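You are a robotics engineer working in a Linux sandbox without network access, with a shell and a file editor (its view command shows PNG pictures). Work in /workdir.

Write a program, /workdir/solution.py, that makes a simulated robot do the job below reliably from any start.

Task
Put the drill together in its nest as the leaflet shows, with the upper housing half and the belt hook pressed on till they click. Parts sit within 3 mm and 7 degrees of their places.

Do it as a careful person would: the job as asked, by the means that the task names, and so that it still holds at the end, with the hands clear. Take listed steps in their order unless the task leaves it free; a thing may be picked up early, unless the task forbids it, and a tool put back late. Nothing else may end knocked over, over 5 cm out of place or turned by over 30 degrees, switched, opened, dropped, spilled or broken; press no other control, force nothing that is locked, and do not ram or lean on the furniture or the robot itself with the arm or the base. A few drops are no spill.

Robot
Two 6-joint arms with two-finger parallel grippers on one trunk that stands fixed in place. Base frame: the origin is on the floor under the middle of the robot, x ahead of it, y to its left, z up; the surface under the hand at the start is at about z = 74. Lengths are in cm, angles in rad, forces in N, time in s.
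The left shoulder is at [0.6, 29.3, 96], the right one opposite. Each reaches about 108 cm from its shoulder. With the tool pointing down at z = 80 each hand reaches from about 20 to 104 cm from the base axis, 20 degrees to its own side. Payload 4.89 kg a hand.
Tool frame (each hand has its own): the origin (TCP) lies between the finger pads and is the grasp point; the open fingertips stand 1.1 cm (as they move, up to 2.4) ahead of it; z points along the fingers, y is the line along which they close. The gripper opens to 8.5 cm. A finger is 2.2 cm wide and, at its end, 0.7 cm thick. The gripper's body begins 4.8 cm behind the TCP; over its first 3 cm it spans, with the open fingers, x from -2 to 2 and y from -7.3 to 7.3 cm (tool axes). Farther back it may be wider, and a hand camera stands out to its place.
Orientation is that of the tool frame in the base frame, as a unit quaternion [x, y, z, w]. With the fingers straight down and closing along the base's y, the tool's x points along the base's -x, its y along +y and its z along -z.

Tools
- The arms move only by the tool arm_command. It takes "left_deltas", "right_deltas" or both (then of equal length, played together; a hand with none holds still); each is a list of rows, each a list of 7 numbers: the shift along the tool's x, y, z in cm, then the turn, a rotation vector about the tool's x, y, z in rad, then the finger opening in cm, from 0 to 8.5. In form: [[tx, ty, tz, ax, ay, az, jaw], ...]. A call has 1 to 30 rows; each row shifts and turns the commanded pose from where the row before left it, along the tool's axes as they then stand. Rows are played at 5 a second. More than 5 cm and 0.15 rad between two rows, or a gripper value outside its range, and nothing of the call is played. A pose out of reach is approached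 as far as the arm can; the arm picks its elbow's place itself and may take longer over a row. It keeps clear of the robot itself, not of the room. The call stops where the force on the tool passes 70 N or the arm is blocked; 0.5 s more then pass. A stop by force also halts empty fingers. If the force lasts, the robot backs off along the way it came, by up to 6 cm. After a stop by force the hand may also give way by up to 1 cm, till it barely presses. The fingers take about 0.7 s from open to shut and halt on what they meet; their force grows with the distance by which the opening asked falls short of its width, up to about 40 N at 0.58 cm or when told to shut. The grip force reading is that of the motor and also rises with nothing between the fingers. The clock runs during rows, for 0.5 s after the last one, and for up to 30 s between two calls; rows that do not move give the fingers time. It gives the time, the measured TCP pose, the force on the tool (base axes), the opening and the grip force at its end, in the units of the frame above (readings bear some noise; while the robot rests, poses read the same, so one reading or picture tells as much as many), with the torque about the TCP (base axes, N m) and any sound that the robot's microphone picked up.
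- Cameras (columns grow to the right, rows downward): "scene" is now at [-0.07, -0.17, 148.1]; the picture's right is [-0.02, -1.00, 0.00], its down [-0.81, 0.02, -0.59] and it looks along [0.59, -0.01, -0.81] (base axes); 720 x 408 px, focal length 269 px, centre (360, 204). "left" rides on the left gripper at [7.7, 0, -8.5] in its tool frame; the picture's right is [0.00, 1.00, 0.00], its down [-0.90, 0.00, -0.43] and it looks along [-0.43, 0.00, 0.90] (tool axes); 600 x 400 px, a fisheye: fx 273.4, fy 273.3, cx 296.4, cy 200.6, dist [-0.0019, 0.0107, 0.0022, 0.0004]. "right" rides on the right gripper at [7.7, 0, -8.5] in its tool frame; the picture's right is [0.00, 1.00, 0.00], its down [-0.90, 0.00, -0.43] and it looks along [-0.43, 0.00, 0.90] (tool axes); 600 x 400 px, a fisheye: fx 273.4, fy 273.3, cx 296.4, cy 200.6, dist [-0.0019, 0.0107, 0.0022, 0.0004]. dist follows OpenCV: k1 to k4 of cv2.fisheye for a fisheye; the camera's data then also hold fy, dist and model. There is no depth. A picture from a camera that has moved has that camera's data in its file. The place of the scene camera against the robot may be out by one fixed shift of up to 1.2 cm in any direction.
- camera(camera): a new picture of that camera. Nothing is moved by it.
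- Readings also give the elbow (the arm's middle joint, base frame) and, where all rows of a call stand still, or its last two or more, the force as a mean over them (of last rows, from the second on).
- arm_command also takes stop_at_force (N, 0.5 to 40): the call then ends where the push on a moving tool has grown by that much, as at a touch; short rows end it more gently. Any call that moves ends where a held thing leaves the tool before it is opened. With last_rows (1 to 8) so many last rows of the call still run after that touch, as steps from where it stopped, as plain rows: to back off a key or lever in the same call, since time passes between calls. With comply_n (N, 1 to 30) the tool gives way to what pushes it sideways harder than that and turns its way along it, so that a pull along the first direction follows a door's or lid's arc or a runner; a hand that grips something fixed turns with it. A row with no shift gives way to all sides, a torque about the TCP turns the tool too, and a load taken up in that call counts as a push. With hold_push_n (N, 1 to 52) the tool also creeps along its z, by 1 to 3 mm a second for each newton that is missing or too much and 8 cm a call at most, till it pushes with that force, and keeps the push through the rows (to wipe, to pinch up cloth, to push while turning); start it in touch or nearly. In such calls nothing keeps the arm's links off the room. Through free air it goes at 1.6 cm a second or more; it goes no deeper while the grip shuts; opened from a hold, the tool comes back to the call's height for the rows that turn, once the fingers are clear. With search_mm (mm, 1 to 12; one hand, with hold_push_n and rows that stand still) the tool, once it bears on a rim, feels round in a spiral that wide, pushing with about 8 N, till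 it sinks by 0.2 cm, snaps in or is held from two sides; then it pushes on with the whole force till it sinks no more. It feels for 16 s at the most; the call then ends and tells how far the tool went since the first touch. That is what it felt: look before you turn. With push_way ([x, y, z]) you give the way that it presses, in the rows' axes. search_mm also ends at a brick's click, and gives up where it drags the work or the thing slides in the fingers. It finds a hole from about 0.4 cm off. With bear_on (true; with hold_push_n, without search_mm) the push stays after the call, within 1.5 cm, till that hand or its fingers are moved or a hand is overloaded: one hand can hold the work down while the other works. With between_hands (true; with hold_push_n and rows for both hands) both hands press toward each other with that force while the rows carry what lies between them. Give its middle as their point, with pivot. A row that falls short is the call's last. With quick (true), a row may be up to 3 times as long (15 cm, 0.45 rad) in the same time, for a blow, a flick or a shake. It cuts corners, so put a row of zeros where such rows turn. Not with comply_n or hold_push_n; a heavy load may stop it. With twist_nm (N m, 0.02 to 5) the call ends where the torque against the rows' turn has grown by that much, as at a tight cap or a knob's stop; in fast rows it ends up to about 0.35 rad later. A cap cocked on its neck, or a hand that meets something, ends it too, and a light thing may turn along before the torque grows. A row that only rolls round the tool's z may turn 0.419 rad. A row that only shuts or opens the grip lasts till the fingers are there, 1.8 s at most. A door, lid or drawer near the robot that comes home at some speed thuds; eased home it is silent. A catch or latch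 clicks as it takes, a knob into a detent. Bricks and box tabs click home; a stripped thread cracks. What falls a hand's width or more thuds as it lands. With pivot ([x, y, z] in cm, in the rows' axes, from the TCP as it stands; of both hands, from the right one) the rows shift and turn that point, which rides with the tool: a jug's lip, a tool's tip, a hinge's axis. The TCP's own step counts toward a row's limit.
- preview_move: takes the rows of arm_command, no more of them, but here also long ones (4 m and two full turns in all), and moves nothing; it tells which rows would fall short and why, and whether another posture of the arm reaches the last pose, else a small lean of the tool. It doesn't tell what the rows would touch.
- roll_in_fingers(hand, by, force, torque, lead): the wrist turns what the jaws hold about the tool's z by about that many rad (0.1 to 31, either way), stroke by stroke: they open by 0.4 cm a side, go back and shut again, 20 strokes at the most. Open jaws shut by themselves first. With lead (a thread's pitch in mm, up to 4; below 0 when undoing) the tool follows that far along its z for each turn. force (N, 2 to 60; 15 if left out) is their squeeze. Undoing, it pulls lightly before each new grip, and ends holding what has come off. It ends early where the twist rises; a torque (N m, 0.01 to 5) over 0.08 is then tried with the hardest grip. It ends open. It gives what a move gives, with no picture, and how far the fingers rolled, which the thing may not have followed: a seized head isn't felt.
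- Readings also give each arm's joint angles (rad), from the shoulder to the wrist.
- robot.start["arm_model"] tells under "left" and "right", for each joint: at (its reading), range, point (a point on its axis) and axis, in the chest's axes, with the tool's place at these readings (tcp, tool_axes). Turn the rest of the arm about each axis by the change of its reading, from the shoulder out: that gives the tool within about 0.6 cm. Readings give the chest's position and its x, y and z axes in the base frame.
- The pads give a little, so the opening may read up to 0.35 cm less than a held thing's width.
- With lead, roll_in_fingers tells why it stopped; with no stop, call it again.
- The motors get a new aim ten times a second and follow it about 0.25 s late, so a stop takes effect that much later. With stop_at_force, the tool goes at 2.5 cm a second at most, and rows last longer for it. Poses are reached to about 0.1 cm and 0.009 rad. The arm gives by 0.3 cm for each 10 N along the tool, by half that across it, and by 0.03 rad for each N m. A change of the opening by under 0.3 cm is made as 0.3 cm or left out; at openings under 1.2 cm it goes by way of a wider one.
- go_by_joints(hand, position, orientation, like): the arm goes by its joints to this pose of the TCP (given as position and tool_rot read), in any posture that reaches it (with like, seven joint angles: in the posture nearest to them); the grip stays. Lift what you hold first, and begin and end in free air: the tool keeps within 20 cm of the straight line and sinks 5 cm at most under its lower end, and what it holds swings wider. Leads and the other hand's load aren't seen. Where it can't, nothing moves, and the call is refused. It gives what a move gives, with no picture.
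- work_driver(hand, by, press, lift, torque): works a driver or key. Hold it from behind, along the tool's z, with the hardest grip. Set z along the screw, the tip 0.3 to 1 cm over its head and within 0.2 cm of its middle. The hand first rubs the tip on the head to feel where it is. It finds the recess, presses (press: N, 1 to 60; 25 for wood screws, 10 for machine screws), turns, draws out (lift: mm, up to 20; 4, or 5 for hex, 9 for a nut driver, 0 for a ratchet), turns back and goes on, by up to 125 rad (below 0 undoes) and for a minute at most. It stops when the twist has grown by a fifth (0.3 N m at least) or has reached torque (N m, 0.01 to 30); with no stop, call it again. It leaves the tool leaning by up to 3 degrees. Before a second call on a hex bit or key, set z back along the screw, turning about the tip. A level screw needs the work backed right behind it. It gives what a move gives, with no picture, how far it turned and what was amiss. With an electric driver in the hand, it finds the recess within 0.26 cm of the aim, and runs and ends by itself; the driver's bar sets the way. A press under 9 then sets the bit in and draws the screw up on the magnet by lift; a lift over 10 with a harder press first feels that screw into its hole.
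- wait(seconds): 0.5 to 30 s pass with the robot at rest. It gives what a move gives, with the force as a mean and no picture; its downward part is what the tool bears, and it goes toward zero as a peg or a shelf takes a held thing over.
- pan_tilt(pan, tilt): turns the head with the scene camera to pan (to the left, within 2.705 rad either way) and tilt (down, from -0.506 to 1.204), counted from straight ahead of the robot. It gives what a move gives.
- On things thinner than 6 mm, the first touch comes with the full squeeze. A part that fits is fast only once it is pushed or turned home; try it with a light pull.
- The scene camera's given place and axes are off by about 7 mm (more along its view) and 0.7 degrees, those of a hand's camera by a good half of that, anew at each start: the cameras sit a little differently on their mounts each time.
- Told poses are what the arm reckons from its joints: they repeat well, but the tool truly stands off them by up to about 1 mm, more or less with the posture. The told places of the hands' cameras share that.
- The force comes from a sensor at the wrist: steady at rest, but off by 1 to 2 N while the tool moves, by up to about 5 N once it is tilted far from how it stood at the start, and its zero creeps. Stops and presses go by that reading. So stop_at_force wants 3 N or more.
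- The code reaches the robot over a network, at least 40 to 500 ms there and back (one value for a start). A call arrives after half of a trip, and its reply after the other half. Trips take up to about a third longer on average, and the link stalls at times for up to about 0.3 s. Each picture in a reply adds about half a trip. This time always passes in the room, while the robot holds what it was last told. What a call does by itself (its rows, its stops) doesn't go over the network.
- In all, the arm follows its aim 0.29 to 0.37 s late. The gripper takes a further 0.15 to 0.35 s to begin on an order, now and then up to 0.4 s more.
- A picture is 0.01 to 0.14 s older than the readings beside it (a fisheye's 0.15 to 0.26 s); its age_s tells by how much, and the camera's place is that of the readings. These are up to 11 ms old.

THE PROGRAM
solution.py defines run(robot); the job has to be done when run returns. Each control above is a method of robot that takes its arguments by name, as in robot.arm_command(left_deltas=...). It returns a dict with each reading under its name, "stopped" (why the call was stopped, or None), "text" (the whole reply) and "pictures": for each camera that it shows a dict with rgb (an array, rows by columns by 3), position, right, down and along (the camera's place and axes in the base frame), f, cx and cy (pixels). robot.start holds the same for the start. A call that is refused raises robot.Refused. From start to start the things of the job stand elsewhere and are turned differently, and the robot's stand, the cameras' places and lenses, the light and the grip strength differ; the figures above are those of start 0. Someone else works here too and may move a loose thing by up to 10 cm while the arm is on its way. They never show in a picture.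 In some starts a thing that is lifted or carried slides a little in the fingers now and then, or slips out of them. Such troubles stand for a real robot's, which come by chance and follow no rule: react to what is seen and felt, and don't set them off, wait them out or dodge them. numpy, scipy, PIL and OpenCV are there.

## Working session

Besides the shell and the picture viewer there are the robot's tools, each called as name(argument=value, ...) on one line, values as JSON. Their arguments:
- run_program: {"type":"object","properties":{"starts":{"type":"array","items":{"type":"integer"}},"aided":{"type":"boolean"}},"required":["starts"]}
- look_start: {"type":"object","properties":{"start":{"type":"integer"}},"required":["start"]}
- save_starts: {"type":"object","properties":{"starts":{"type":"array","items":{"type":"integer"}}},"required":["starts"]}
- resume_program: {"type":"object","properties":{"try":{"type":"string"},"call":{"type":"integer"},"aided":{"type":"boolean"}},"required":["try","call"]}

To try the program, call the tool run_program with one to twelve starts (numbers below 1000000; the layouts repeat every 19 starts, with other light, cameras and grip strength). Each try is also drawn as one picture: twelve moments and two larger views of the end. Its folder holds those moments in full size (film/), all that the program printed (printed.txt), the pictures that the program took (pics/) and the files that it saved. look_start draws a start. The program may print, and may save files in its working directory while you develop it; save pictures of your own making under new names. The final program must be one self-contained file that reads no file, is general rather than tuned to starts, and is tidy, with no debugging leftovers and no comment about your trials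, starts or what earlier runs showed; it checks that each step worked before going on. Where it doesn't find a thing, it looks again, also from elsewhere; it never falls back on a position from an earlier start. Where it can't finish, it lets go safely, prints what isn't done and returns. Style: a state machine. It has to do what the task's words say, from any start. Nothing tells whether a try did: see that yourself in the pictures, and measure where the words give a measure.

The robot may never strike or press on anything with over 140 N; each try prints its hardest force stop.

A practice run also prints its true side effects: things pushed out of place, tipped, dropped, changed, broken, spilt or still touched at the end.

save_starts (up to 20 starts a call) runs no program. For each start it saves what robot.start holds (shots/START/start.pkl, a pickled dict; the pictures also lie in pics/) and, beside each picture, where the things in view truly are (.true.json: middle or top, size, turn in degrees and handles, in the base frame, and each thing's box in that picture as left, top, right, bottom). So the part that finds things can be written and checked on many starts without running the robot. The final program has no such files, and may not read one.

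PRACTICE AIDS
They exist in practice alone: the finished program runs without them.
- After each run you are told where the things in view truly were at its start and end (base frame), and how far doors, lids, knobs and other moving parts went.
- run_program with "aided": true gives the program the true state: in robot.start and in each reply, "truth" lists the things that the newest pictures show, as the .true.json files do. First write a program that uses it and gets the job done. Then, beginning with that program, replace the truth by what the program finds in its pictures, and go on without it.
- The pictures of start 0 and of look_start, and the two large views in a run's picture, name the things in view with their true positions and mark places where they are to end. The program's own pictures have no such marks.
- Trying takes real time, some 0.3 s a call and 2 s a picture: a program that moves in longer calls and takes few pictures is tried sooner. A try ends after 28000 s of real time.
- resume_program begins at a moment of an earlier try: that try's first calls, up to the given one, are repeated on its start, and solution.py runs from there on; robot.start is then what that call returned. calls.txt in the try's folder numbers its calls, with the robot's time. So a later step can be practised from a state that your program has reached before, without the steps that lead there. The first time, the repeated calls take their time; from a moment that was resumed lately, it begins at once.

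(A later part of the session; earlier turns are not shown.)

```bash
cd /workdir; tail -n +151 v/survey.txt; python3 -c "
import cv2,numpy as np
for k,rng in enumerate([range(0,6),range(6,12),range(12,18)]):
    ims=[cv2.imread(f'shots/{s}/pics/000_scene.png') for s in rng]
    ims=[cv2.resize(i,(720,408)) for i in ims]
    cv2.imwrite(f'v/sc{k}.png',np.vstack([np.hstack(ims[i:i+2]) for i in (0,2,4)]))
"
```

```text
      speed trigger [82.8, -23.2, 75.5] [4.5, 2.7, 1.9] 12.0 0 [74.6, 76.5] 
      motor controller [76.6, -5.6, 75.7] [2.0, 3.4, 1.8] -80.0 0 [74.8, 76.6] 
      terminal block [46.1, -36.1, 75.4] [3.6, 1.3, 2.8] -94.0 0 [74.0, 76.8] 
      gear selector [91.0, -24.6, 74.9] [2.4, 0.9, 1.8] 96.0 0 [74.0, 75.8] 
      reversing bar [66.5, -38.5, 77.4] [1.5, 0.9, 5.6] -90.0 0 [74.6, 80.2] 
      upper housing half [59.9, 39.8, 76.3] [12.4, 20.0, 4.6] -63.0 0 [74.0, 78.7] 
      belt hook [76.2, 35.6, 74.7] [1.7, 5.7, 1.4] 131.0 0 [74.0, 75.4] 
== 11 [62.09, 31.72, 110.5] [55.65, -23.89, 102.08] [0.103, 0.817] [0.01, 0.01, 96.0]
   scene [  0.7   1.  149.2] [ 0.68  0.07 -0.73] 285.7 None 360.0 204.0 None (408, 720, 3)
   right [ 48.1 -23.9 110.6] [ 0.43  0.   -0.9 ] 273.4 273.3 296.4 200.6 [-0.0019  0.0107  0.0022  0.0004] (400, 600, 3)
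   left [ 54.3  31.6 118.9] [ 0.43 -0.   -0.9 ] 273.4 273.3 296.4 200.6 [-0.0019  0.0107  0.0022  0.0004] (400, 600, 3)
      lower housing half [65.2, 13.2, 76.1] [12.4, 20.2, 4.5] -64.0 5 [72.8, 79.3] 
      drive unit [72.1, -26.4, 77.0] [19.4, 5.1, 5.1] -8.0 11 [73.6, 80.5] 
      speed trigger [59.7, -14.4, 74.9] [4.5, 2.7, 1.9] 100.0 0 [74.0, 75.9] 
      motor controller [70.4, -1.2, 75.7] [2.0, 3.4, 1.8] 10.0 0 [74.8, 76.6] 
      terminal block [57.1, -27.4, 75.4] [3.6, 1.3, 2.8] 130.0 0 [74.0, 76.8] 
      lamp module [58.1, -8.0, 74.9] [1.1, 1.4, 1.9] -148.0 0 [74.0, 75.9] 
      gear selector [86.3, -6.1, 75.7] [2.4, 0.9, 1.8] 41.0 0 [74.8, 76.6] 
      reversing bar [66.5, -38.5, 77.4] [1.5, 0.9, 5.6] -90.0 0 [74.6, 80.2] 
      upper housing half [74.1, 37.3, 76.3] [12.4, 20.0, 4.6] -89.0 0 [74.0, 78.7] 
      belt hook [75.5, 47.7, 74.7] [1.7, 5.7, 1.4] -64.0 0 [74.0, 75.4] 
== 12 [51.55, 21.98, 107.56] [57.42, -35.96, 104.26] [0.065, 0.902] [0.01, -0.02, 95.99]
   scene [  0.2   0.6 148.4] [ 0.62  0.04 -0.78] 315.0 None 360.0 204.0 None (408, 720, 3)
   right [ 49.6 -36.  112.8] [ 0.43  0.   -0.9 ] 273.4 273.3 296.4 200.6 [-0.0019  0.0107  0.0022  0.0004] (400, 600, 3)
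   left [ 43.8  22.1 116.1] [ 0.43  0.   -0.9 ] 273.4 273.3 296.4 200.6 [-0.0019  0.0107  0.0022  0.0004] (400, 600, 3)
      lower housing half [55.6, 16.0, 75.9] [12.4, 20.2, 4.5] -60.0 3 [73.2, 78.6] 
      drive unit [47.4, -13.9, 76.5] [19.4, 5.1, 5.1] 88.0 86 [73.3, 79.7] 
      speed trigger [62.8, -49.1, 74.9] [4.5, 2.7, 1.9] -35.0 0 [74.0, 75.9] 
      motor controller [71.8, -5.3, 75.7] [2.0, 3.4, 1.8] 56.0 0 [74.8, 76.6] 
      terminal block [78.3, -26.1, 76.0] [3.6, 1.3, 2.8] -51.0 0 [74.6, 77.4] 
      lamp module [57.0, -34.6, 74.7] [1.1, 1.4, 1.9] 83.0 90 [74.0, 75.4] 
      reversing bar [61.5, -38.5, 77.4] [1.5, 0.9, 5.6] -90.0 0 [74.6, 80.2] 
      upper housing half [58.7, 39.8, 76.3] [12.4, 20.0, 4.6] 90.0 0 [74.0, 78.7] 
      belt hook [72.6, 29.3, 74.7] [1.7, 5.7, 1.4] 11.0 0 [74.0, 75.4] 
== 13 [52.33, 20.02, 110.26] [64.87, -28.82, 102.65] [0.061, 0.902] [-0.0, 0.0, 95.99]
   scene [  0.2   0.5 148.4] [ 0.62  0.04 -0.78] 336.7 None 360.0 204.0 None (408, 720, 3)
   right [ 57.1 -28.7 111.1] [ 0.43 -0.   -0.9 ] 273.4 273.3 296.4 200.6 [-0.0019  0.0107  0.0022  0.0004] (400, 600, 3)
   left [ 44.8  20.1 118.7] [ 0.43 -0.   -0.9 ] 273.4 273.3 296.4 200.6 [-0.0019  0.0107  0.0022  0.0004] (400, 600, 3)
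      lower housing half [64.4, 18.0, 76.3] [12.4, 20.2, 4.5] -90.0 0 [74.0, 78.5] 
      drive unit [64.5, -15.3, 77.3] [19.4, 5.1, 5.1] -36.0 16 [73.7, 80.9] 
      speed trigger [78.8, 2.2, 75.3] [4.5, 2.7, 1.9] -84.0 90 [74.0, 76.7] 
      motor controller [52.2, -12.1, 75.4] [2.0, 3.4, 1.8] 99.0 18 [74.0, 76.8] 
      terminal block [60.0, -45.6, 76.0] [3.6, 1.3, 2.8] -82.0 0 [74.6, 77.4] 
      lamp module [68.3, -2.8, 75.7] [1.1, 1.4, 1.9] -124.0 0 [74.8, 76.7] 
      gear selector [41.2, -37.0, 74.9] [2.4, 0.9, 1.8] 177.0 0 [74.0, 75.8] 
      reversing bar [56.5, -43.5, 77.4] [1.5, 0.9, 5.6] -90.0 0 [74.6, 80.2] 
      upper housing half [48.6, 37.9, 76.3] [12.4, 20.0, 4.6] 138.0 0 [74.0, 78.7] 
      belt hook [42.8, 11.3, 74.7] [1.7, 5.7, 1.4] 143.0 0 [74.0, 75.4] 
      leaflet [94.0, -11.3, 87.3] [42.0, 19.3, 26.5] -97.0 0 [74.0, 100.5] 
== 14 [50.66, 35.89, 105.68] [54.78, -11.83, 105.14] [0.112, 0.946] [0.01, -0.01, 95.99]
   scene [ -0.2   1.  148. ] [ 0.58  0.07 -0.81] 248.8 None 360.0 204.0 None (408, 720, 3)
   right [ 47.1 -11.7 113.6] [ 0.43  0.   -0.9 ] 273.4 273.3 296.4 200.6 [-0.0019  0.0107  0.0022  0.0004] (400, 600, 3)
   left [ 43.1  35.9 114.1] [ 0.43  0.   -0.9 ] 273.4 273.3 296.4 200.6 [-0.0019  0.0107  0.0022  0.0004] (400, 600, 3)
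      lower housing half [63.1, 28.3, 75.9] [12.4, 20.2, 4.5] -88.0 3 [73.2, 78.6] 
      drive unit [62.1, -7.2, 77.2] [19.4, 5.1, 5.1] 14.0 6 [73.6, 80.8] 
      speed trigger [61.0, 7.5, 75.7] [4.5, 2.7, 1.9] 155.0 0 [74.8, 76.7] 
      motor controller [46.9, -2.2, 75.4] [2.0, 3.4, 1.8] -117.0 16 [74.0, 76.8] 
      terminal block [36.7, -15.2, 75.4] [3.6, 1.3, 2.8] 60.0 0 [74.0, 76.8] 
      lamp module [58.4, -31.6, 75.5] [1.1, 1.4, 1.9] 60.0 0 [74.6, 76.5] 
      gear selector [44.0, -23.2, 74.9] [2.4, 0.9, 1.8] 32.0 0 [74.0, 75.8] 
      reversing bar [51.5, -33.5, 77.4] [1.5, 0.9, 5.6] -90.0 0 [74.6, 80.2] 
      upper housing half [52.4, 48.4, 76.3] [12.4, 20.0, 4.6] -91.0 0 [74.0, 78.7] 
      belt hook [40.8, 30.5, 74.7] [1.7, 5.7, 1.4] 96.0 0 [74.0, 75.4] 
== 15 [53.58, 16.36, 106.73] [59.8, -37.81, 110.61] None [0.0, 0.02, 96.01]
   scene [-18.9 -46.1 231.9] [ 0.58  0.5  -0.64] 289.1 None 360.0 204.0 None (408, 720, 3)
   right [ 52.2 -37.7 119.1] [ 0.43 -0.   -0.9 ] 273.4 273.3 296.4 200.6 [-0.0019  0.0107  0.0022  0.0004] (400, 600, 3)
   left [ 46.   16.3 115.2] [ 0.43 -0.   -0.9 ] 273.4 273.3 296.4 200.6 [-0.0019  0.0107  0.0022  0.0004] (400, 600, 3)
      lower housing half [62.1, 17.4, 75.9] [12.4, 20.2, 4.5] 90.0 5 [72.8, 79.1] 
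      drive unit [64.8, -15.6, 76.9] [19.4, 5.1, 5.1] 32.0 0 [74.2, 79.5] 
      speed trigger [50.5, -20.1, 75.5] [4.5, 2.7, 1.9] 100.0 0 [74.6, 76.5] 
      motor controller [45.7, -3.5, 75.0] [2.0, 3.4, 1.8] -28.0 90 [74.0, 76.0] 
      terminal block [49.9, -44.6, 74.6] [3.6, 1.3, 2.8] 139.0 90 [74.0, 75.3] 
      lamp module [65.4, -2.3, 75.7] [1.1, 1.4, 1.9] 35.0 0 [74.8, 76.7] 
      gear selector [67.5, -30.8, 75.5] [2.4, 0.9, 1.8] 120.0 0 [74.6, 76.4] 
      reversing bar [51.5, -38.5, 77.4] [1.5, 0.9, 5.6] -90.0 0 [74.6, 80.2] 
      upper housing half [69.3, 37.8, 76.3] [12.4, 20.0, 4.6] -99.0 0 [74.0, 78.7] 
      belt hook [47.9, 28.5, 74.7] [1.7, 5.7, 1.4] 152.0 0 [74.0, 75.4] 
== 16 [56.93, 20.49, 100.58] [52.63, -27.58, 107.4] [-0.051, 0.942] [-0.01, -0.01, 95.99]
   scene [-1.000e-01 -4.000e-01  1.481e+02] [ 0.59 -0.03 -0.81] 246.3 None 360.0 204.0 None (408, 720, 3)
   right [ 45.  -27.5 115.9] [ 0.43  0.   -0.9 ] 273.4 273.3 296.4 200.6 [-0.0019  0.0107  0.0022  0.0004] (400, 600, 3)
   left [ 49.3  20.4 109. ] [ 0.43  0.   -0.9 ] 273.4 273.3 296.4 200.6 [-0.0019  0.0107  0.0022  0.0004] (400, 600, 3)
      lower housing half [51.0, 29.2, 75.9] [12.4, 20.2, 4.5] 23.0 3 [73.2, 78.6] 
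      drive unit [52.5, -4.0, 76.6] [19.4, 5.1, 5.1] 156.0 0 [73.9, 79.2] 
      speed trigger [71.6, -23.8, 75.3] [4.5, 2.7, 1.9] 9.0 11 [74.0, 76.6] 
      motor controller [53.8, -34.4, 74.9] [2.0, 3.4, 1.8] 169.0 0 [74.0, 75.8] 
      terminal block [74.1, -2.6, 76.2] [3.6, 1.3, 2.8] 168.0 0 [74.8, 77.6] 
      lamp module [69.6, 0.9, 75.7] [1.1, 1.4, 1.9] 116.0 0 [74.8, 76.7] 
      gear selector [59.1, -45.5, 74.9] [2.4, 0.9, 1.8] -141.0 0 [74.0, 75.8] 
      reversing bar [61.5, -38.5, 77.4] [1.5, 0.9, 5.6] -90.0 0 [74.6, 80.2] 
      upper housing half [76.7, 44.6, 76.3] [12.4, 20.0, 4.6] 102.0 0 [74.0, 78.7] 
      belt hook [55.5, 10.0, 74.7] [1.7, 5.7, 1.4] 159.0 0 [74.0, 75.4] 
== 17 [64.27, 28.97, 108.43] [59.45, -25.83, 109.3] None [0.01, 0.01, 96.0]
   scene [   6.3 -160.6  179. ] [ 0.27  0.89 -0.38] 552.1 None 360.0 204.0 None (408, 720, 3)
   right [ 51.8 -25.7 117.8] [ 0.43 -0.   -0.9 ] 273.4 273.3 296.4 200.6 [-0.0019  0.0107  0.0022  0.0004] (400, 600, 3)
   left [ 56.6  28.9 116.9] [ 0.43  0.   -0.9 ] 273.4 273.3 296.4 200.6 [-0.0019  0.0107  0.0022  0.0004] (400, 600, 3)
      lower housing half [45.4, 19.9, 75.9] [12.4, 20.2, 4.5] 132.0 3 [73.2, 78.6] 
      drive unit [46.9, -21.2, 76.5] [19.4, 5.1, 5.1] -105.0 3 [73.5, 79.5] 
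      speed trigger [66.6, -42.4, 74.9] [4.5, 2.7, 1.9] 58.0 0 [74.0, 75.9] 
      motor controller [79.4, 13.5, 74.9] [2.0, 3.4, 1.8] -139.0 0 [74.0, 75.8] 
      terminal block [58.9, -36.7, 76.0] [3.6, 1.3, 2.8] -176.0 0 [74.6, 77.4] 
      lamp module [77.1, -37.3, 74.9] [1.1, 1.4, 1.9] -162.0 0 [74.0, 75.9] 
      gear selector [51.7, 1.0, 74.5] [2.4, 0.9, 1.8] 82.0 90 [74.0, 74.9] 
      reversing bar [56.5, -33.5, 77.4] [1.5, 0.9, 5.6] -90.0 0 [74.6, 80.2] 
      upper housing half [73.2, 43.9, 76.3] [12.4, 20.0, 4.6] 60.0 0 [74.0, 78.7] 
      belt hook [49.6, 42.3, 74.7] [1.7, 5.7, 1.4] -170.0 0 [74.0, 75.4] 
== 18 [66.71, 23.5, 104.05] [55.88, -23.49, 102.26] None [-0.01, 0.0, 95.98]
   scene [-95.6 -17.8 167.4] [ 0.87  0.33 -0.36] 423.6 None 360.0 204.0 None (408, 720, 3)
   right [ 48.3 -23.4 110.8] [ 0.43  0.   -0.9 ] 273.4 273.3 296.4 200.6 [-0.0019  0.0107  0.0022  0.0004] (400, 600, 3)
   left [ 59.1  23.4 112.5] [ 0.43  0.   -0.9 ] 273.4 273.3 296.4 200.6 [-0.0019  0.0107  0.0022  0.0004] (400, 600, 3)
      lower housing half [54.4, 13.2, 76.1] [12.4, 20.2, 4.5] -109.0 6 [72.8, 79.4] 
      drive unit [62.3, -51.6, 76.5] [19.4, 5.1, 5.1] -168.0 14 [73.0, 80.0] 
      speed trigger [65.9, -24.5, 75.1] [4.5, 2.7, 1.9] -176.0 5 [74.0, 76.2] 
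      motor controller [79.9, -42.2, 74.9] [2.0, 3.4, 1.8] -168.0 0 [74.0, 75.8] 
      terminal block [46.4, -36.4, 75.4] [3.6, 1.3, 2.8] -140.0 0 [74.0, 76.8] 
      lamp module [47.0, 0.8, 74.9] [1.1, 1.4, 1.9] 51.0 0 [74.0, 75.9] 
      gear selector [57.7, -20.2, 75.5] [2.4, 0.9, 1.8] 37.0 0 [74.6, 76.4] 
      reversing bar [56.5, -43.5, 77.4] [1.5, 0.9, 5.6] -90.0 0 [74.6, 80.2] 
      upper housing half [63.8, 42.4, 76.3] [12.4, 20.0, 4.6] 45.0 0 [74.0, 78.7] 
      belt hook [70.4, 10.2, 74.7] [1.7, 5.7, 1.4] -22.0 0 [74.0, 75.4] 
      leaflet [93.8, -2.2, 87.3] [42.0, 19.3, 26.5] -86.0 0 [74.0, 100.5] 
```

View /workdir/v/sc0.png

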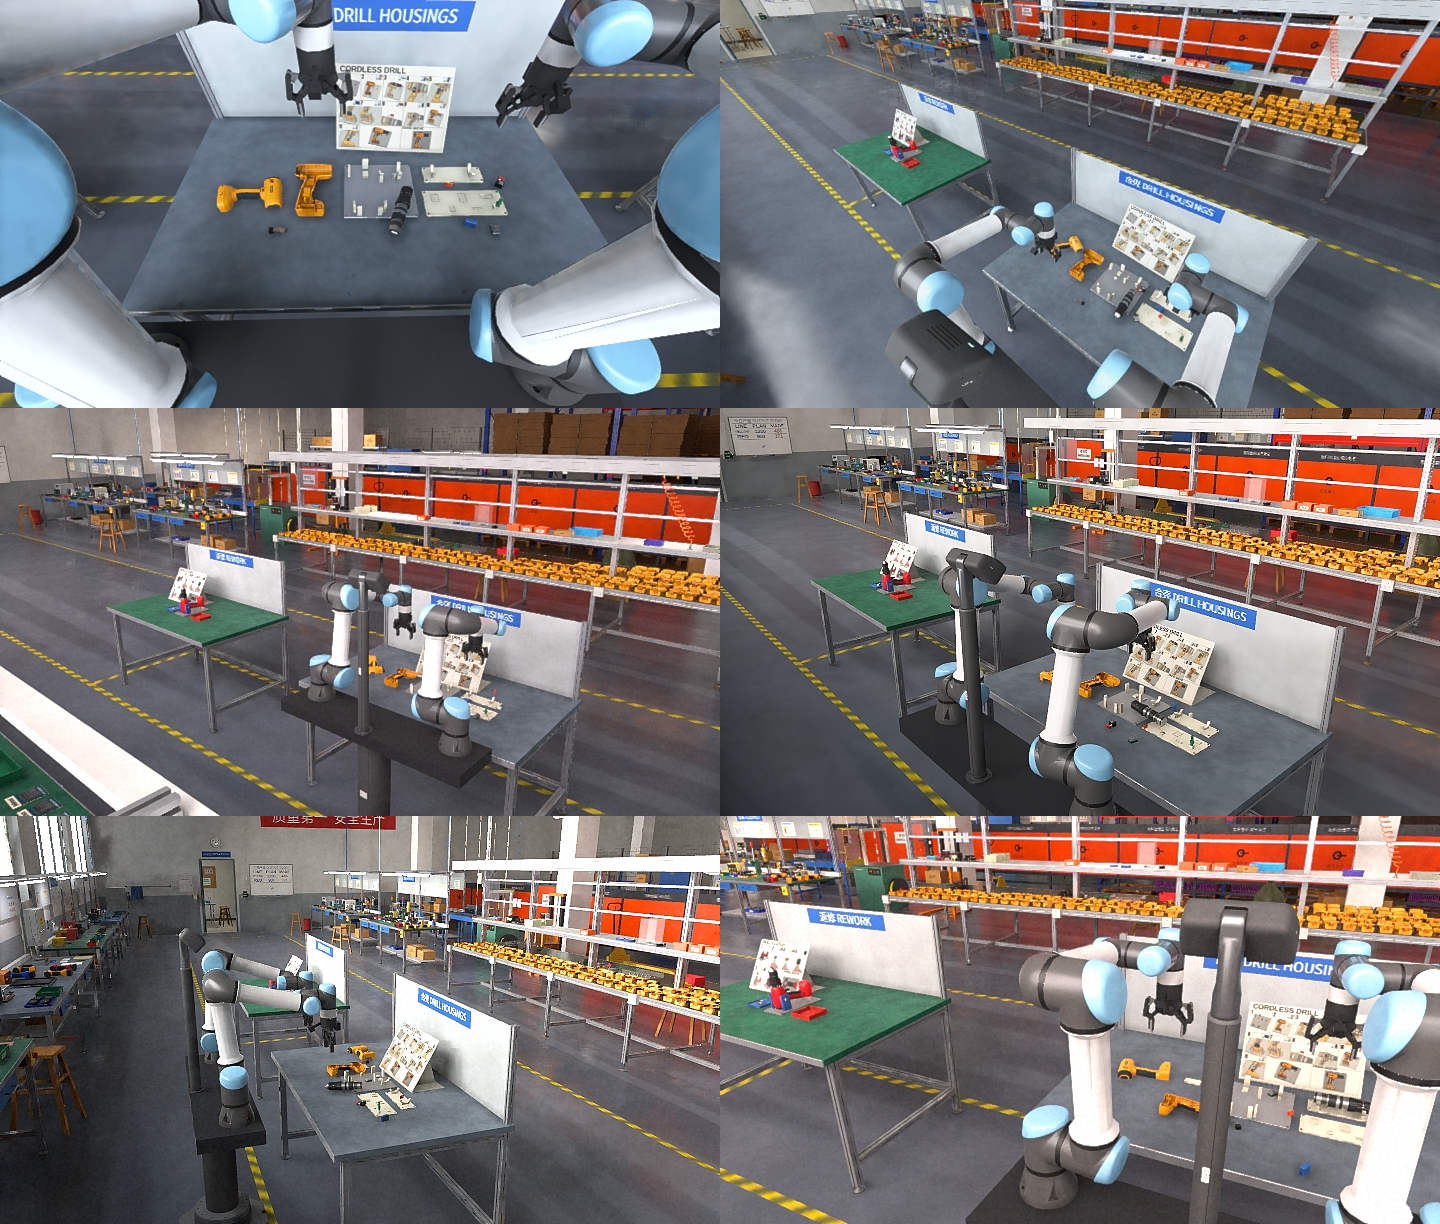

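```bash
cd /workdir; python3 -c "
import cv2,numpy as np
ims=[cv2.imread(f'shots/{s}/pics/000_{c}.png') for s in (0,5,7) for c in ('right','left')]
cv2.imwrite(f'v/a.png',np.vstack([np.hstack(ims[i:i+2]) for i in (0,2,4)]))
"
```

```text
(no output)
```

View /workdir/v/a.png

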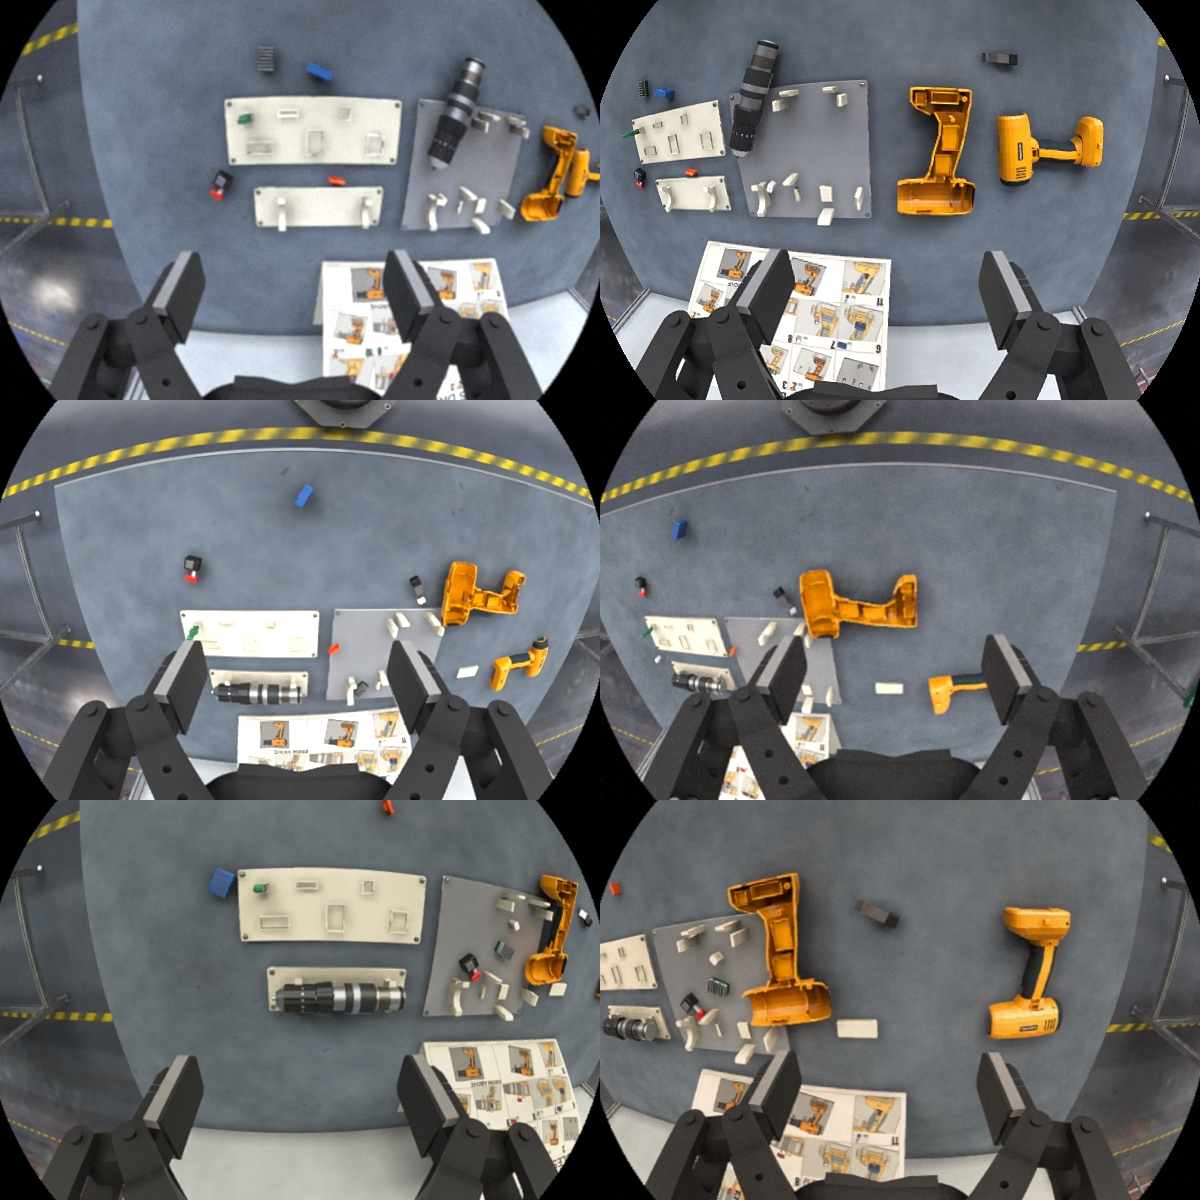

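```bash
cd /workdir; cat > dev/x_base.py <<'E'
import numpy as np, cv2, pickle, os, time
from scipy.spatial.transform import Rotation as Rot
def Rz(a): return Rot.from_euler('z',a,degrees=True).as_matrix()
def Ry(a): return Rot.from_euler('y',a,degrees=True).as_matrix()
def Rx(a): return Rot.from_euler('x',a,degrees=True).as_matrix()
DOWN=np.diag([-1.,1,-1])
CAM_P=np.array([7.7,0,-8.5]); CAM_R=np.array([[0,1,0],[-.9022,0,-.4313],[-.4313,0,.9022]]).T
class Bot:
    def __init__(s,robot):
        s.r=robot; s.last=robot.start; s.cmd={}; s.jaw={}; s.log=[]
        for h in('left','right'):
            s.cmd[h]=s.pose(h); s.jaw[h]=8.5
    def pose(s,h):
        return np.array(s.last[h+'_position'],float),Rot.from_quat(s.last[h+'_tool_rot']).as_matrix()
    def rows(s,h,p,R,jaw,step=4.5,astep=.14):
        p0,R0=s.cmd[h]; rv=Rot.from_matrix(R0.T@R).as_rotvec()
        n=int(max(1,np.ceil(np.linalg.norm(p-p0)/step),np.ceil(np.linalg.norm(rv)/astep)))
        out=[]
        for i in range(n):
            Ri=R0@Rot.from_rotvec(rv*i/n).as_matrix()
            out.append([*(Ri.T@(p-p0)/n),*(rv/n),jaw])
        return [[float(v) for v in r] for r in out]
    def move(s,h,p,R=None,jaw=None,step=4.5,**kw):
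        p=np.array(p,float); R=s.cmd[h][1] if R is None else R
        if jaw is not None: s.jaw[h]=jaw
        rows=s.rows(h,p,R,s.jaw[h],step)
        for i in range(0,len(rows),30):
            s.last=s.r.arm_command(**{h+'_deltas':rows[i:i+30]},**kw)
            if s.last['stopped']: print('STOP',s.last['stopped']); s.cmd[h]=s.pose(h); return s.last
        s.cmd[h]=(p,R)
        e=np.linalg.norm(s.pose(h)[0]-p)
        if e>.3: print('short',h,p,e,s.last['text'][:300])
        return s.last
    def cam_at(s,h,c,target,up=(-1,0,0),jaw=None):
        z=np.array(target,float)-c; z/=np.linalg.norm(z); y=-np.array(up,float); y-=z*(y@z); y/=np.linalg.norm(y); x=np.cross(y,z)
        R=np.array([x,y,z]).T@CAM_R.T
        return s.move(h,np.array(c)-R@CAM_P,R,jaw)
    def snap(s,h,tag=''):
        r=s.r.camera(camera=h); s.last={**s.last,**r}
        s.log.append(dict(tag=tag,hand=h,pic=r['pictures'][h],truth=r.get('truth'),pose=s.pose(h) if h!='scene' else None,w=s.last.get(h+'_grip_width')))
        return r
    def dump(s,name='log.pkl'): pickle.dump(s.log,open(name,'wb'))
E
cat > dev/e1.py <<'E'
def run(robot):
    b=Bot(robot)
    print(os.getcwd(),os.path.exists('/workdir/dev'),[m for m in dir(robot) if m[0]!='_'])
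    print(robot.start.keys()); print(robot.start.get('truth'))
    b.move('left',[50,40,105])
    r=b.move('right',[55,-10,105]); print(r.keys(),r['pictures'].keys(),r['text'])
    b.cam_at('right',np.array([55,-5,105.]),[85,-5,87],up=(0,0,-1)); r=b.snap('right'); print(r.keys(),r['text']); print(r.get('truth'))
    for z,x in((93,87),(86,85),(80,83)):
      for y in(5,-6,-17):
        t=np.array([x,y,z]); b.cam_at('right',t+np.array([-17,0,10.]),t,up=(0,0,-1)); b.snap('right')
    b.move('right',[55,-10,105],DOWN)
    b.dump()
E
cat dev/x_base.py dev/e1.py > solution.py
```

```text
(no output)
```

run_program(starts=[0], aided=true)

```text
start 0: the program ran to its end; ended at 26 s after 23 calls; force stops 0; side effects: none; picture: runs/003_start0/film.png
truly, at the start (base frame, cm): lower housing half middle [59.4, 13.0, 76.3], turned -90.0 degrees; drive unit middle [49.8, -16.3, 77.2], turned -21.0 degrees; speed trigger middle [62.7, -53.9, 74.9], turned -33.0 degrees; motor controller middle [43.0, -45.5, 74.9], turned 87.0 degrees; terminal block middle [45.0, -37.9, 75.4], turned -113.0 degrees; lamp module middle [65.2, -15.5, 75.7], turned 62.0 degrees; gear selector middle [62.1, -34.9, 74.9], turned -101.0 degrees; reversing bar middle [51.5, -48.5, 77.4], turned -90.0 degrees; upper housing half middle [57.6, 33.5, 76.3], turned -169.0 degrees; belt hook middle [43.9, 22.6, 74.7], turned -178.0 degrees
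truly, at the end (base frame, cm): lower housing half middle [59.4, 13.0, 76.3], turned -90.0 degrees; drive unit middle [49.8, -16.3, 77.2], turned -21.0 degrees; speed trigger middle [62.7, -53.9, 74.9], turned -33.0 degrees; motor controller middle [43.0, -45.5, 74.9], turned 87.0 degrees; terminal block middle [45.0, -37.9, 75.4], turned -113.0 degrees; lamp module middle [65.2, -15.5, 75.7], turned 62.0 degrees; gear selector middle [62.1, -34.9, 74.9], turned -101.0 degrees; reversing bar middle [51.5, -48.5, 77.4], turned -90.0 degrees; upper housing half middle [57.6, 33.5, 76.3], turned -169.0 degrees; belt hook middle [43.9, 22.6, 74.7], turned -178.0 degrees; leaflet middle [89.7, -16.1, 87.3], turned -94.0 degrees
ts allow a turn about the tool's z of", 'chest position', 'chest axes', 'head pan, tilt', 'truth', 'pictures']) dict_keys([]) time_s: 5.4
left_position: [49.95, 40.0, 105.05]
left_tool_rot: [0.0, 1.0, 0.001, 0.0]
left_ft_force: [-0.4, -0.2, -0.2]
left_wrist_torque: [0.01, -0.05, 0.0]
left_grip_width: 8.52
left_grasp_force: 0.1
left_joint angles: [-0.264, -0.148, 0.0, 1.946, 1.798, 1.571, -0.264]
left_elbow: [0.09, 39.67, 138.0]
right_position: [54.93, -10.03, 105.0]
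right_tool_rot: [0.0, 1.0, 0.0, 0.0]
right_ft_force: [0.0, 0.0, 0.4]
right_wrist_torque: [0.01, -0.02, -0.01]
right_grip_width: 8.52
right_grasp_force: 0.1
right_joint angles: [0.347, 0.204, 0.0, 1.583, 1.787, 1.571, 0.347]
right_elbow: [13.9, -38.4, 137.62]
right joints allow a turn about the tool's z of: [2.618, -3.316]
chest position: [-0.01, 0.02, 95.99]
chest axes: [[1.0, 0.0, 0.0], [0.0, 1.0, 0.0], [0.0, 0.0, 1.0]]
head pan, tilt: [-0.019, 0.937]
dict_keys(['stopped', 'text', 'taken', 'truth', 'pictures']) taken
[{'name': 'lower housing half', 'centre': [59.4, 13.0, 76.3], 'size': [12.4, 20.2, 4.5], 'yaw': -90.0, 'tilt': 0, 'foot_top_z': [74.0, 78.5]}, {'name': 'drive unit', 'centre': [49.8, -16.3, 77.2], 'size': [19.4, 5.1, 5.1], 'yaw': -21.0, 'tilt': 12, 'foot_top_z': [73.3, 81.0]}, {'name': 'speed trigger', 'centre': [62.7, -53.9, 74.9], 'size': [4.5, 2.7, 1.9], 'yaw': -33.0, 'tilt': 0, 'foot_top_z': [74.0, 75.9]}, {'name': 'motor controller', 'centre': [43.0, -45.5, 74.9], 'size': [2.0, 3.4, 1.8], 'yaw': 87.0, 'tilt': 0, 'foot_top_z': [74.0, 75.8]}, {'name': 'terminal block', 'centre': [45.0, -37.9, 75.4], 'size': [3.6, 1.3, 2.8], 'yaw': -113.0, 'tilt': 0, 'foot_top_z': [74.0, 76.8]}, {'name': 'lamp module', 'centre': [65.2, -15.5, 75.7], 'size': [1.1, 1.4, 1.9], 'yaw': 62.0, 'tilt': 0, 'foot_top_z': [74.8, 76.7]}, {'name': 'gear selector', 'centre': [62.1, -34.9, 74.9], 'size': [2.4, 0.9, 1.8], 'yaw': -101.0, 'tilt': 0, 'foot_top_z': [74.0, 75.8]}, {'name': 'reversing bar', 'centre': [51.5, -48.5, 77.4], 'size': [1.5, 0.9, 5.6], 'yaw': -90.0, 'tilt': 0, 'foot_top_z': [74.6, 80.2]}, {'name': 'upper housing half', 'centre': [57.6, 33.5, 76.3], 'size': [12.4, 20.0, 4.6], 'yaw': -169.0, 'tilt': 0, 'foot_top_z': [74.0, 78.7]}, {'name': 'belt hook', 'centre': [43.9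, 22.6, 74.7], 'size': [1.7, 5.7, 1.4], 'yaw': -178.0, 'tilt': 0, 'foot_top_z': [74.0, 75.4]}, {'name': 'leaflet', 'centre': [89.7, -16.1, 87.3], 'size': [42.0, 19.3, 26.5], 'yaw': -94.0, 'tilt': 0, 'foot_top_z': [74.0, 100.5]}]
```

```bash
cd /workdir; ls runs/003_start0 runs/003_start0/pics | head -60; head -c 600 runs/003_start0/printed.txt; cat > dev/mont.py <<'E'
import cv2,numpy as np,sys
def mont(ims,cols,scale=1,labels=None):
    ims=[cv2.resize(i,None,fx=scale,fy=scale,interpolation=cv2.INTER_CUBIC if scale>1 else cv2.INTER_AREA) if scale!=1 else i.copy() for i in ims]
    H=max(i.shape[0] for i in ims);W=max(i.shape[1] for i in ims)
    rows=-(-len(ims)//cols); o=np.zeros((rows*H,cols*W,3),np.uint8)
    for k,i in enumerate(ims):
        if i.ndim==2: i=np.dstack([i]*3)
        if labels: i=np.ascontiguousarray(i); cv2.putText(i,str(labels[k]),(3,14),0,.45,(0,255,255),1)
        o[k//cols*H:k//cols*H+i.shape[0],k%cols*W:k%cols*W+i.shape[1]]=i
    return o
if __name__=='__main__':
    out,cols,sc=sys.argv[1],int(sys.argv[2]),float(sys.argv[3])
    cv2.imwrite(out,mont([cv2.imread(f) for f in sys.argv[4:]],cols,sc,[f.split('/')[-1][:-4] for f in sys.argv[4:]]))
E
python3 -c "
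import pickle,cv2,sys
sys.path.insert(0,'dev')
from mont import *
L=pickle.load(open('runs/003_start0/log.pkl','rb'))
ims=[l['pic']['rgb'][::-1,::-1,::-1] if 0 else l['pic']['rgb'][:,:,::-1] for l in L]
cv2.imwrite('v/a.png',mont(ims[1:],3,1))
"
```

```text
runs/003_start0:
calls.txt
film
film.png
log.pkl
pics
printed.txt
solution.py

runs/003_start0/pics:
000_left.json
000_left.png
000_right.json
000_right.png
000_scene.json
000_scene.png
005_right.json
005_right.png
007_right.json
007_right.png
010_right.json
010_right.png
012_right.json
012_right.png
014_right.json
014_right.png
017_right.json
017_right.png
019_right.json
019_right.png
021_right.json
021_right.png
024_right.json
024_right.png
026_right.json
026_right.png
/workdir/runs/003_start0 True ['Refused', 'start']
dict_keys(['stopped', 'text', 'time_s', 'left_position', 'left_tool_rot', 'left_ft_force', 'left_wrist_torque', 'left_grip_width', 'left_grasp_force', 'left_joint angles', 'left_elbow', 'right_position', 'right_tool_rot', 'right_ft_force', 'right_wrist_torque', 'right_grip_width', 'right_grasp_force', 'right_joint angles', 'right_elbow', 'chest position', 'chest axes', 'head pan, tilt', 'truth', 'pictures', 'arm_model'])
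[{'name': 'lower housing half', 'centre': [59.4, 13.0, 76.3], 'size': [12.4, 20.2, 4.5], 'yaw': -90.0, 'tilt': 0, 'foot_top_
```

View /workdir/v/a.png

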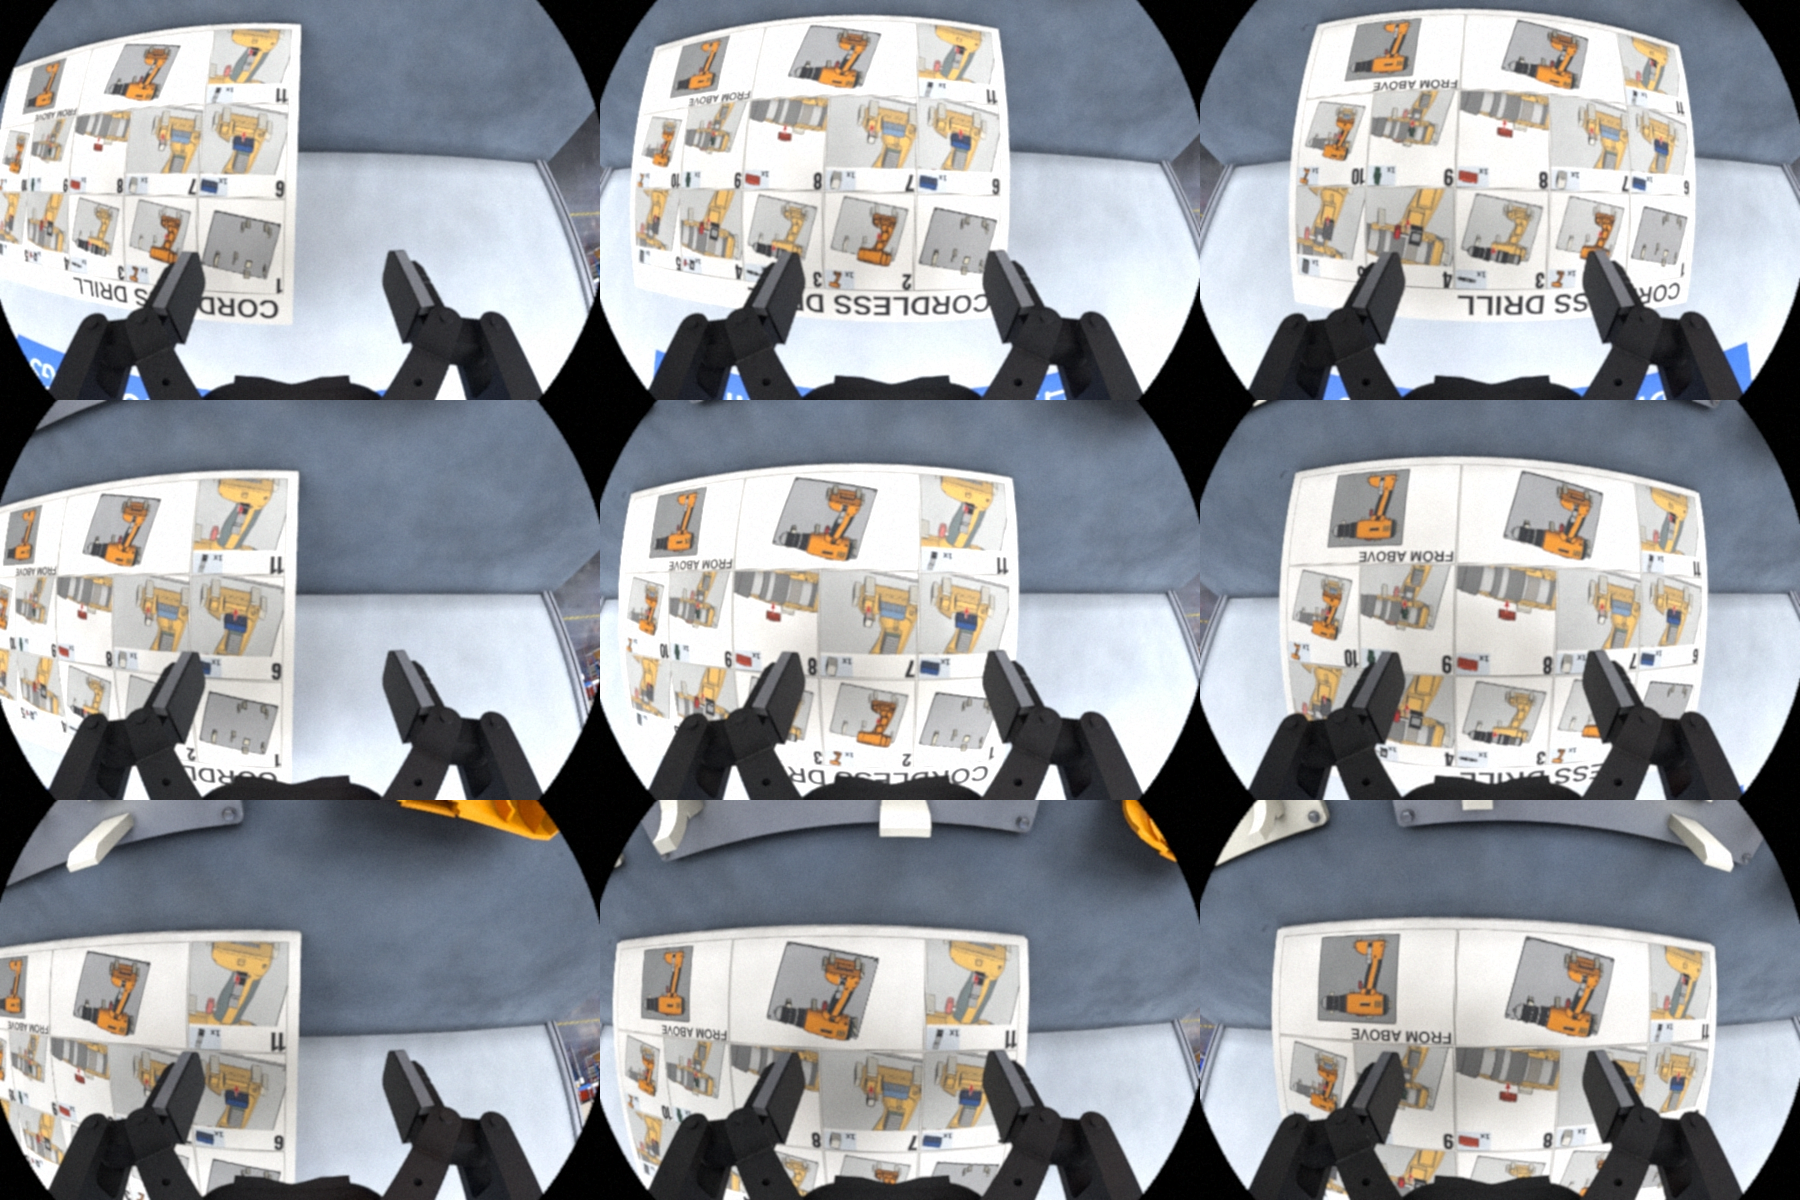

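```bash
cd /workdir; cat > dev/geo.py <<'E'
import numpy as np,cv2
def cam_axes(p):
    R=np.array([p['right'],p['down'],p['along']],float); u,_,v=np.linalg.svd(R); return u@v
def project(p,X):
    Xc=(np.asarray(X,float)-p['position'])@cam_axes(p).T
    if p.get('model')!='fisheye':
        return np.stack([p['f']*Xc[...,0]/Xc[...,2]+p['cx'],p['f']*Xc[...,1]/Xc[...,2]+p['cy']],-1)
    r=np.hypot(Xc[...,0],Xc[...,1])+1e-9; t=np.arctan2(r,Xc[...,2]); k=p['dist']; t2=t*t
    td=t*(1+t2*(k[0]+t2*(k[1]+t2*(k[2]+t2*k[3]))))
    return np.stack([p['f']*td*Xc[...,0]/r+p['cx'],p['fy']*td*Xc[...,1]/r+p['cy']],-1)
def rays(p,uv):
    uv=np.asarray(uv,float); x=(uv[...,0]-p['cx'])/p['f']; y=(uv[...,1]-p['cy'])/p['fy']; td=np.hypot(x,y)+1e-9; t=td.copy(); k=p['dist']
    for _ in range(8):
        t2=t*t; t=td/(1+t2*(k[0]+t2*(k[1]+t2*(k[2]+t2*k[3]))))
    return np.stack([np.sin(t)*x/td,np.sin(t)*y/td,np.cos(t)],-1)@cam_axes(p)
def plane(p,o,ex,ey,w,h,s,interp=cv2.INTER_CUBIC):
    u,v=np.meshgrid((np.arange(int(w*s))-w*s/2+.5)/s,(np.arange(int(h*s))-h*s/2+.5)/s)
    X=np.asarray(o)+u[...,None]*np.asarray(ex)+v[...,None]*np.asarray(ey)
    m=project(p,X).astype(np.float32)
    return cv2.remap(p['rgb'],m[...,0],m[...,1],interp)
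E
python3 -c "
import pickle,cv2,sys
sys.path.insert(0,'dev')
from mont import *
from geo import *
L=pickle.load(open('runs/003_start0/log.pkl','rb'))
a=np.radians(-94);ex=np.array([np.cos(a),np.sin(a),0]);b=np.array([-ex[1],ex[0],0])
up=b*.45+np.array([0,0,.892]); o=np.array([89.7,-16.1,74])-b*9.65+up*14.85
cv2.imwrite('v/a.png',mont([plane(L[i]['pic'],o,ex,-up,46,33,15)[...,::-1] for i in (3,9)],2))
print(o,ex,up)
"
```

```text
[ 86.73972868 -15.89299766  87.2462    ] [-0.06975647 -0.99756405  0.        ] [ 0.44890382 -0.03139041  0.892     ]
```

View /workdir/v/a.png

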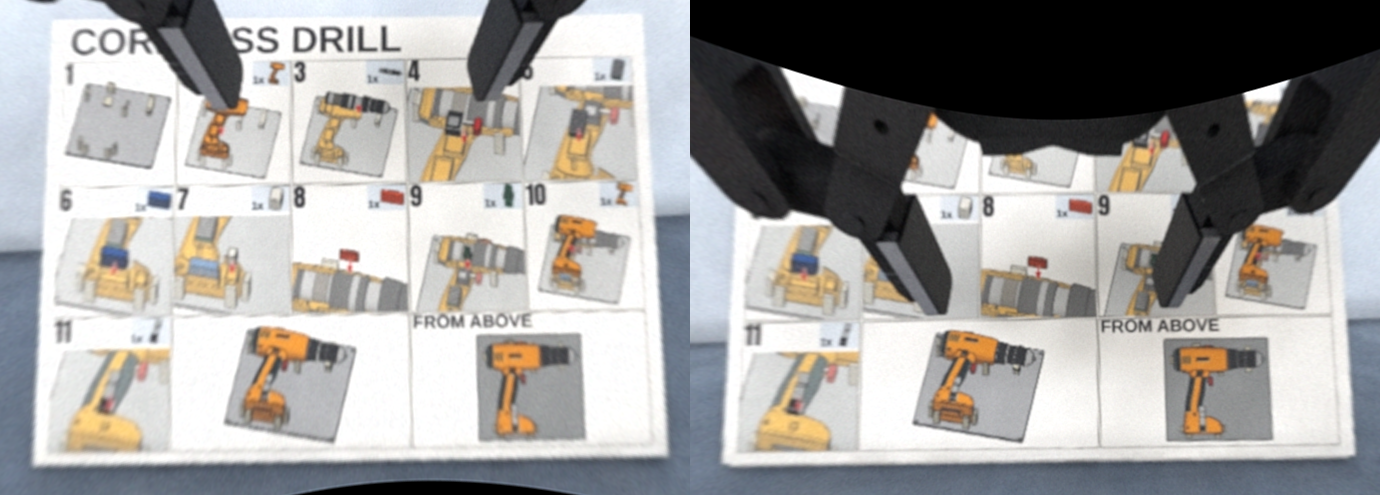

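```bash
cd /workdir; cat > dev/e2.py <<'E'
def run(robot):
    b=Bot(robot)
    b.move('right',[50,-55,105])
    o=np.array([86.74,-15.89,87.25]); ex=np.array([-0.0698,-0.9976,0]); up=np.array([0.449,-0.0314,0.892]); n=np.cross(up,ex)
    if n[0]<0: n=-n
    a=np.radians(5)
    zt=np.cos(a)*n+np.sin(a)*up; xt=np.sin(a)*n-np.cos(a)*up; R=np.array([xt,np.cross(zt,xt),zt]).T
    b.move('left',[60,0,105],R)
    for v,us in ((8,(-16,-8,0,8,16)),(-1,(16,8,0,-8,-16)),(-9.,(-16,-4,12))):
      for u in us:
        c=o+u*ex+(v-0)*up-n*11.0
        b.move('left',c-R@CAM_P,R,stop_at_force=None) if 0 else b.move('left',c-R@CAM_P,R)
        robot.wait(seconds=.5); b.snap('left')
        b.log[-1]['uv']=(u,v)
    b.move('left',[60,0,105],R)
    b.dump()
E
cat dev/x_base.py dev/e2.py > solution.py
```

```text
(no output)
```

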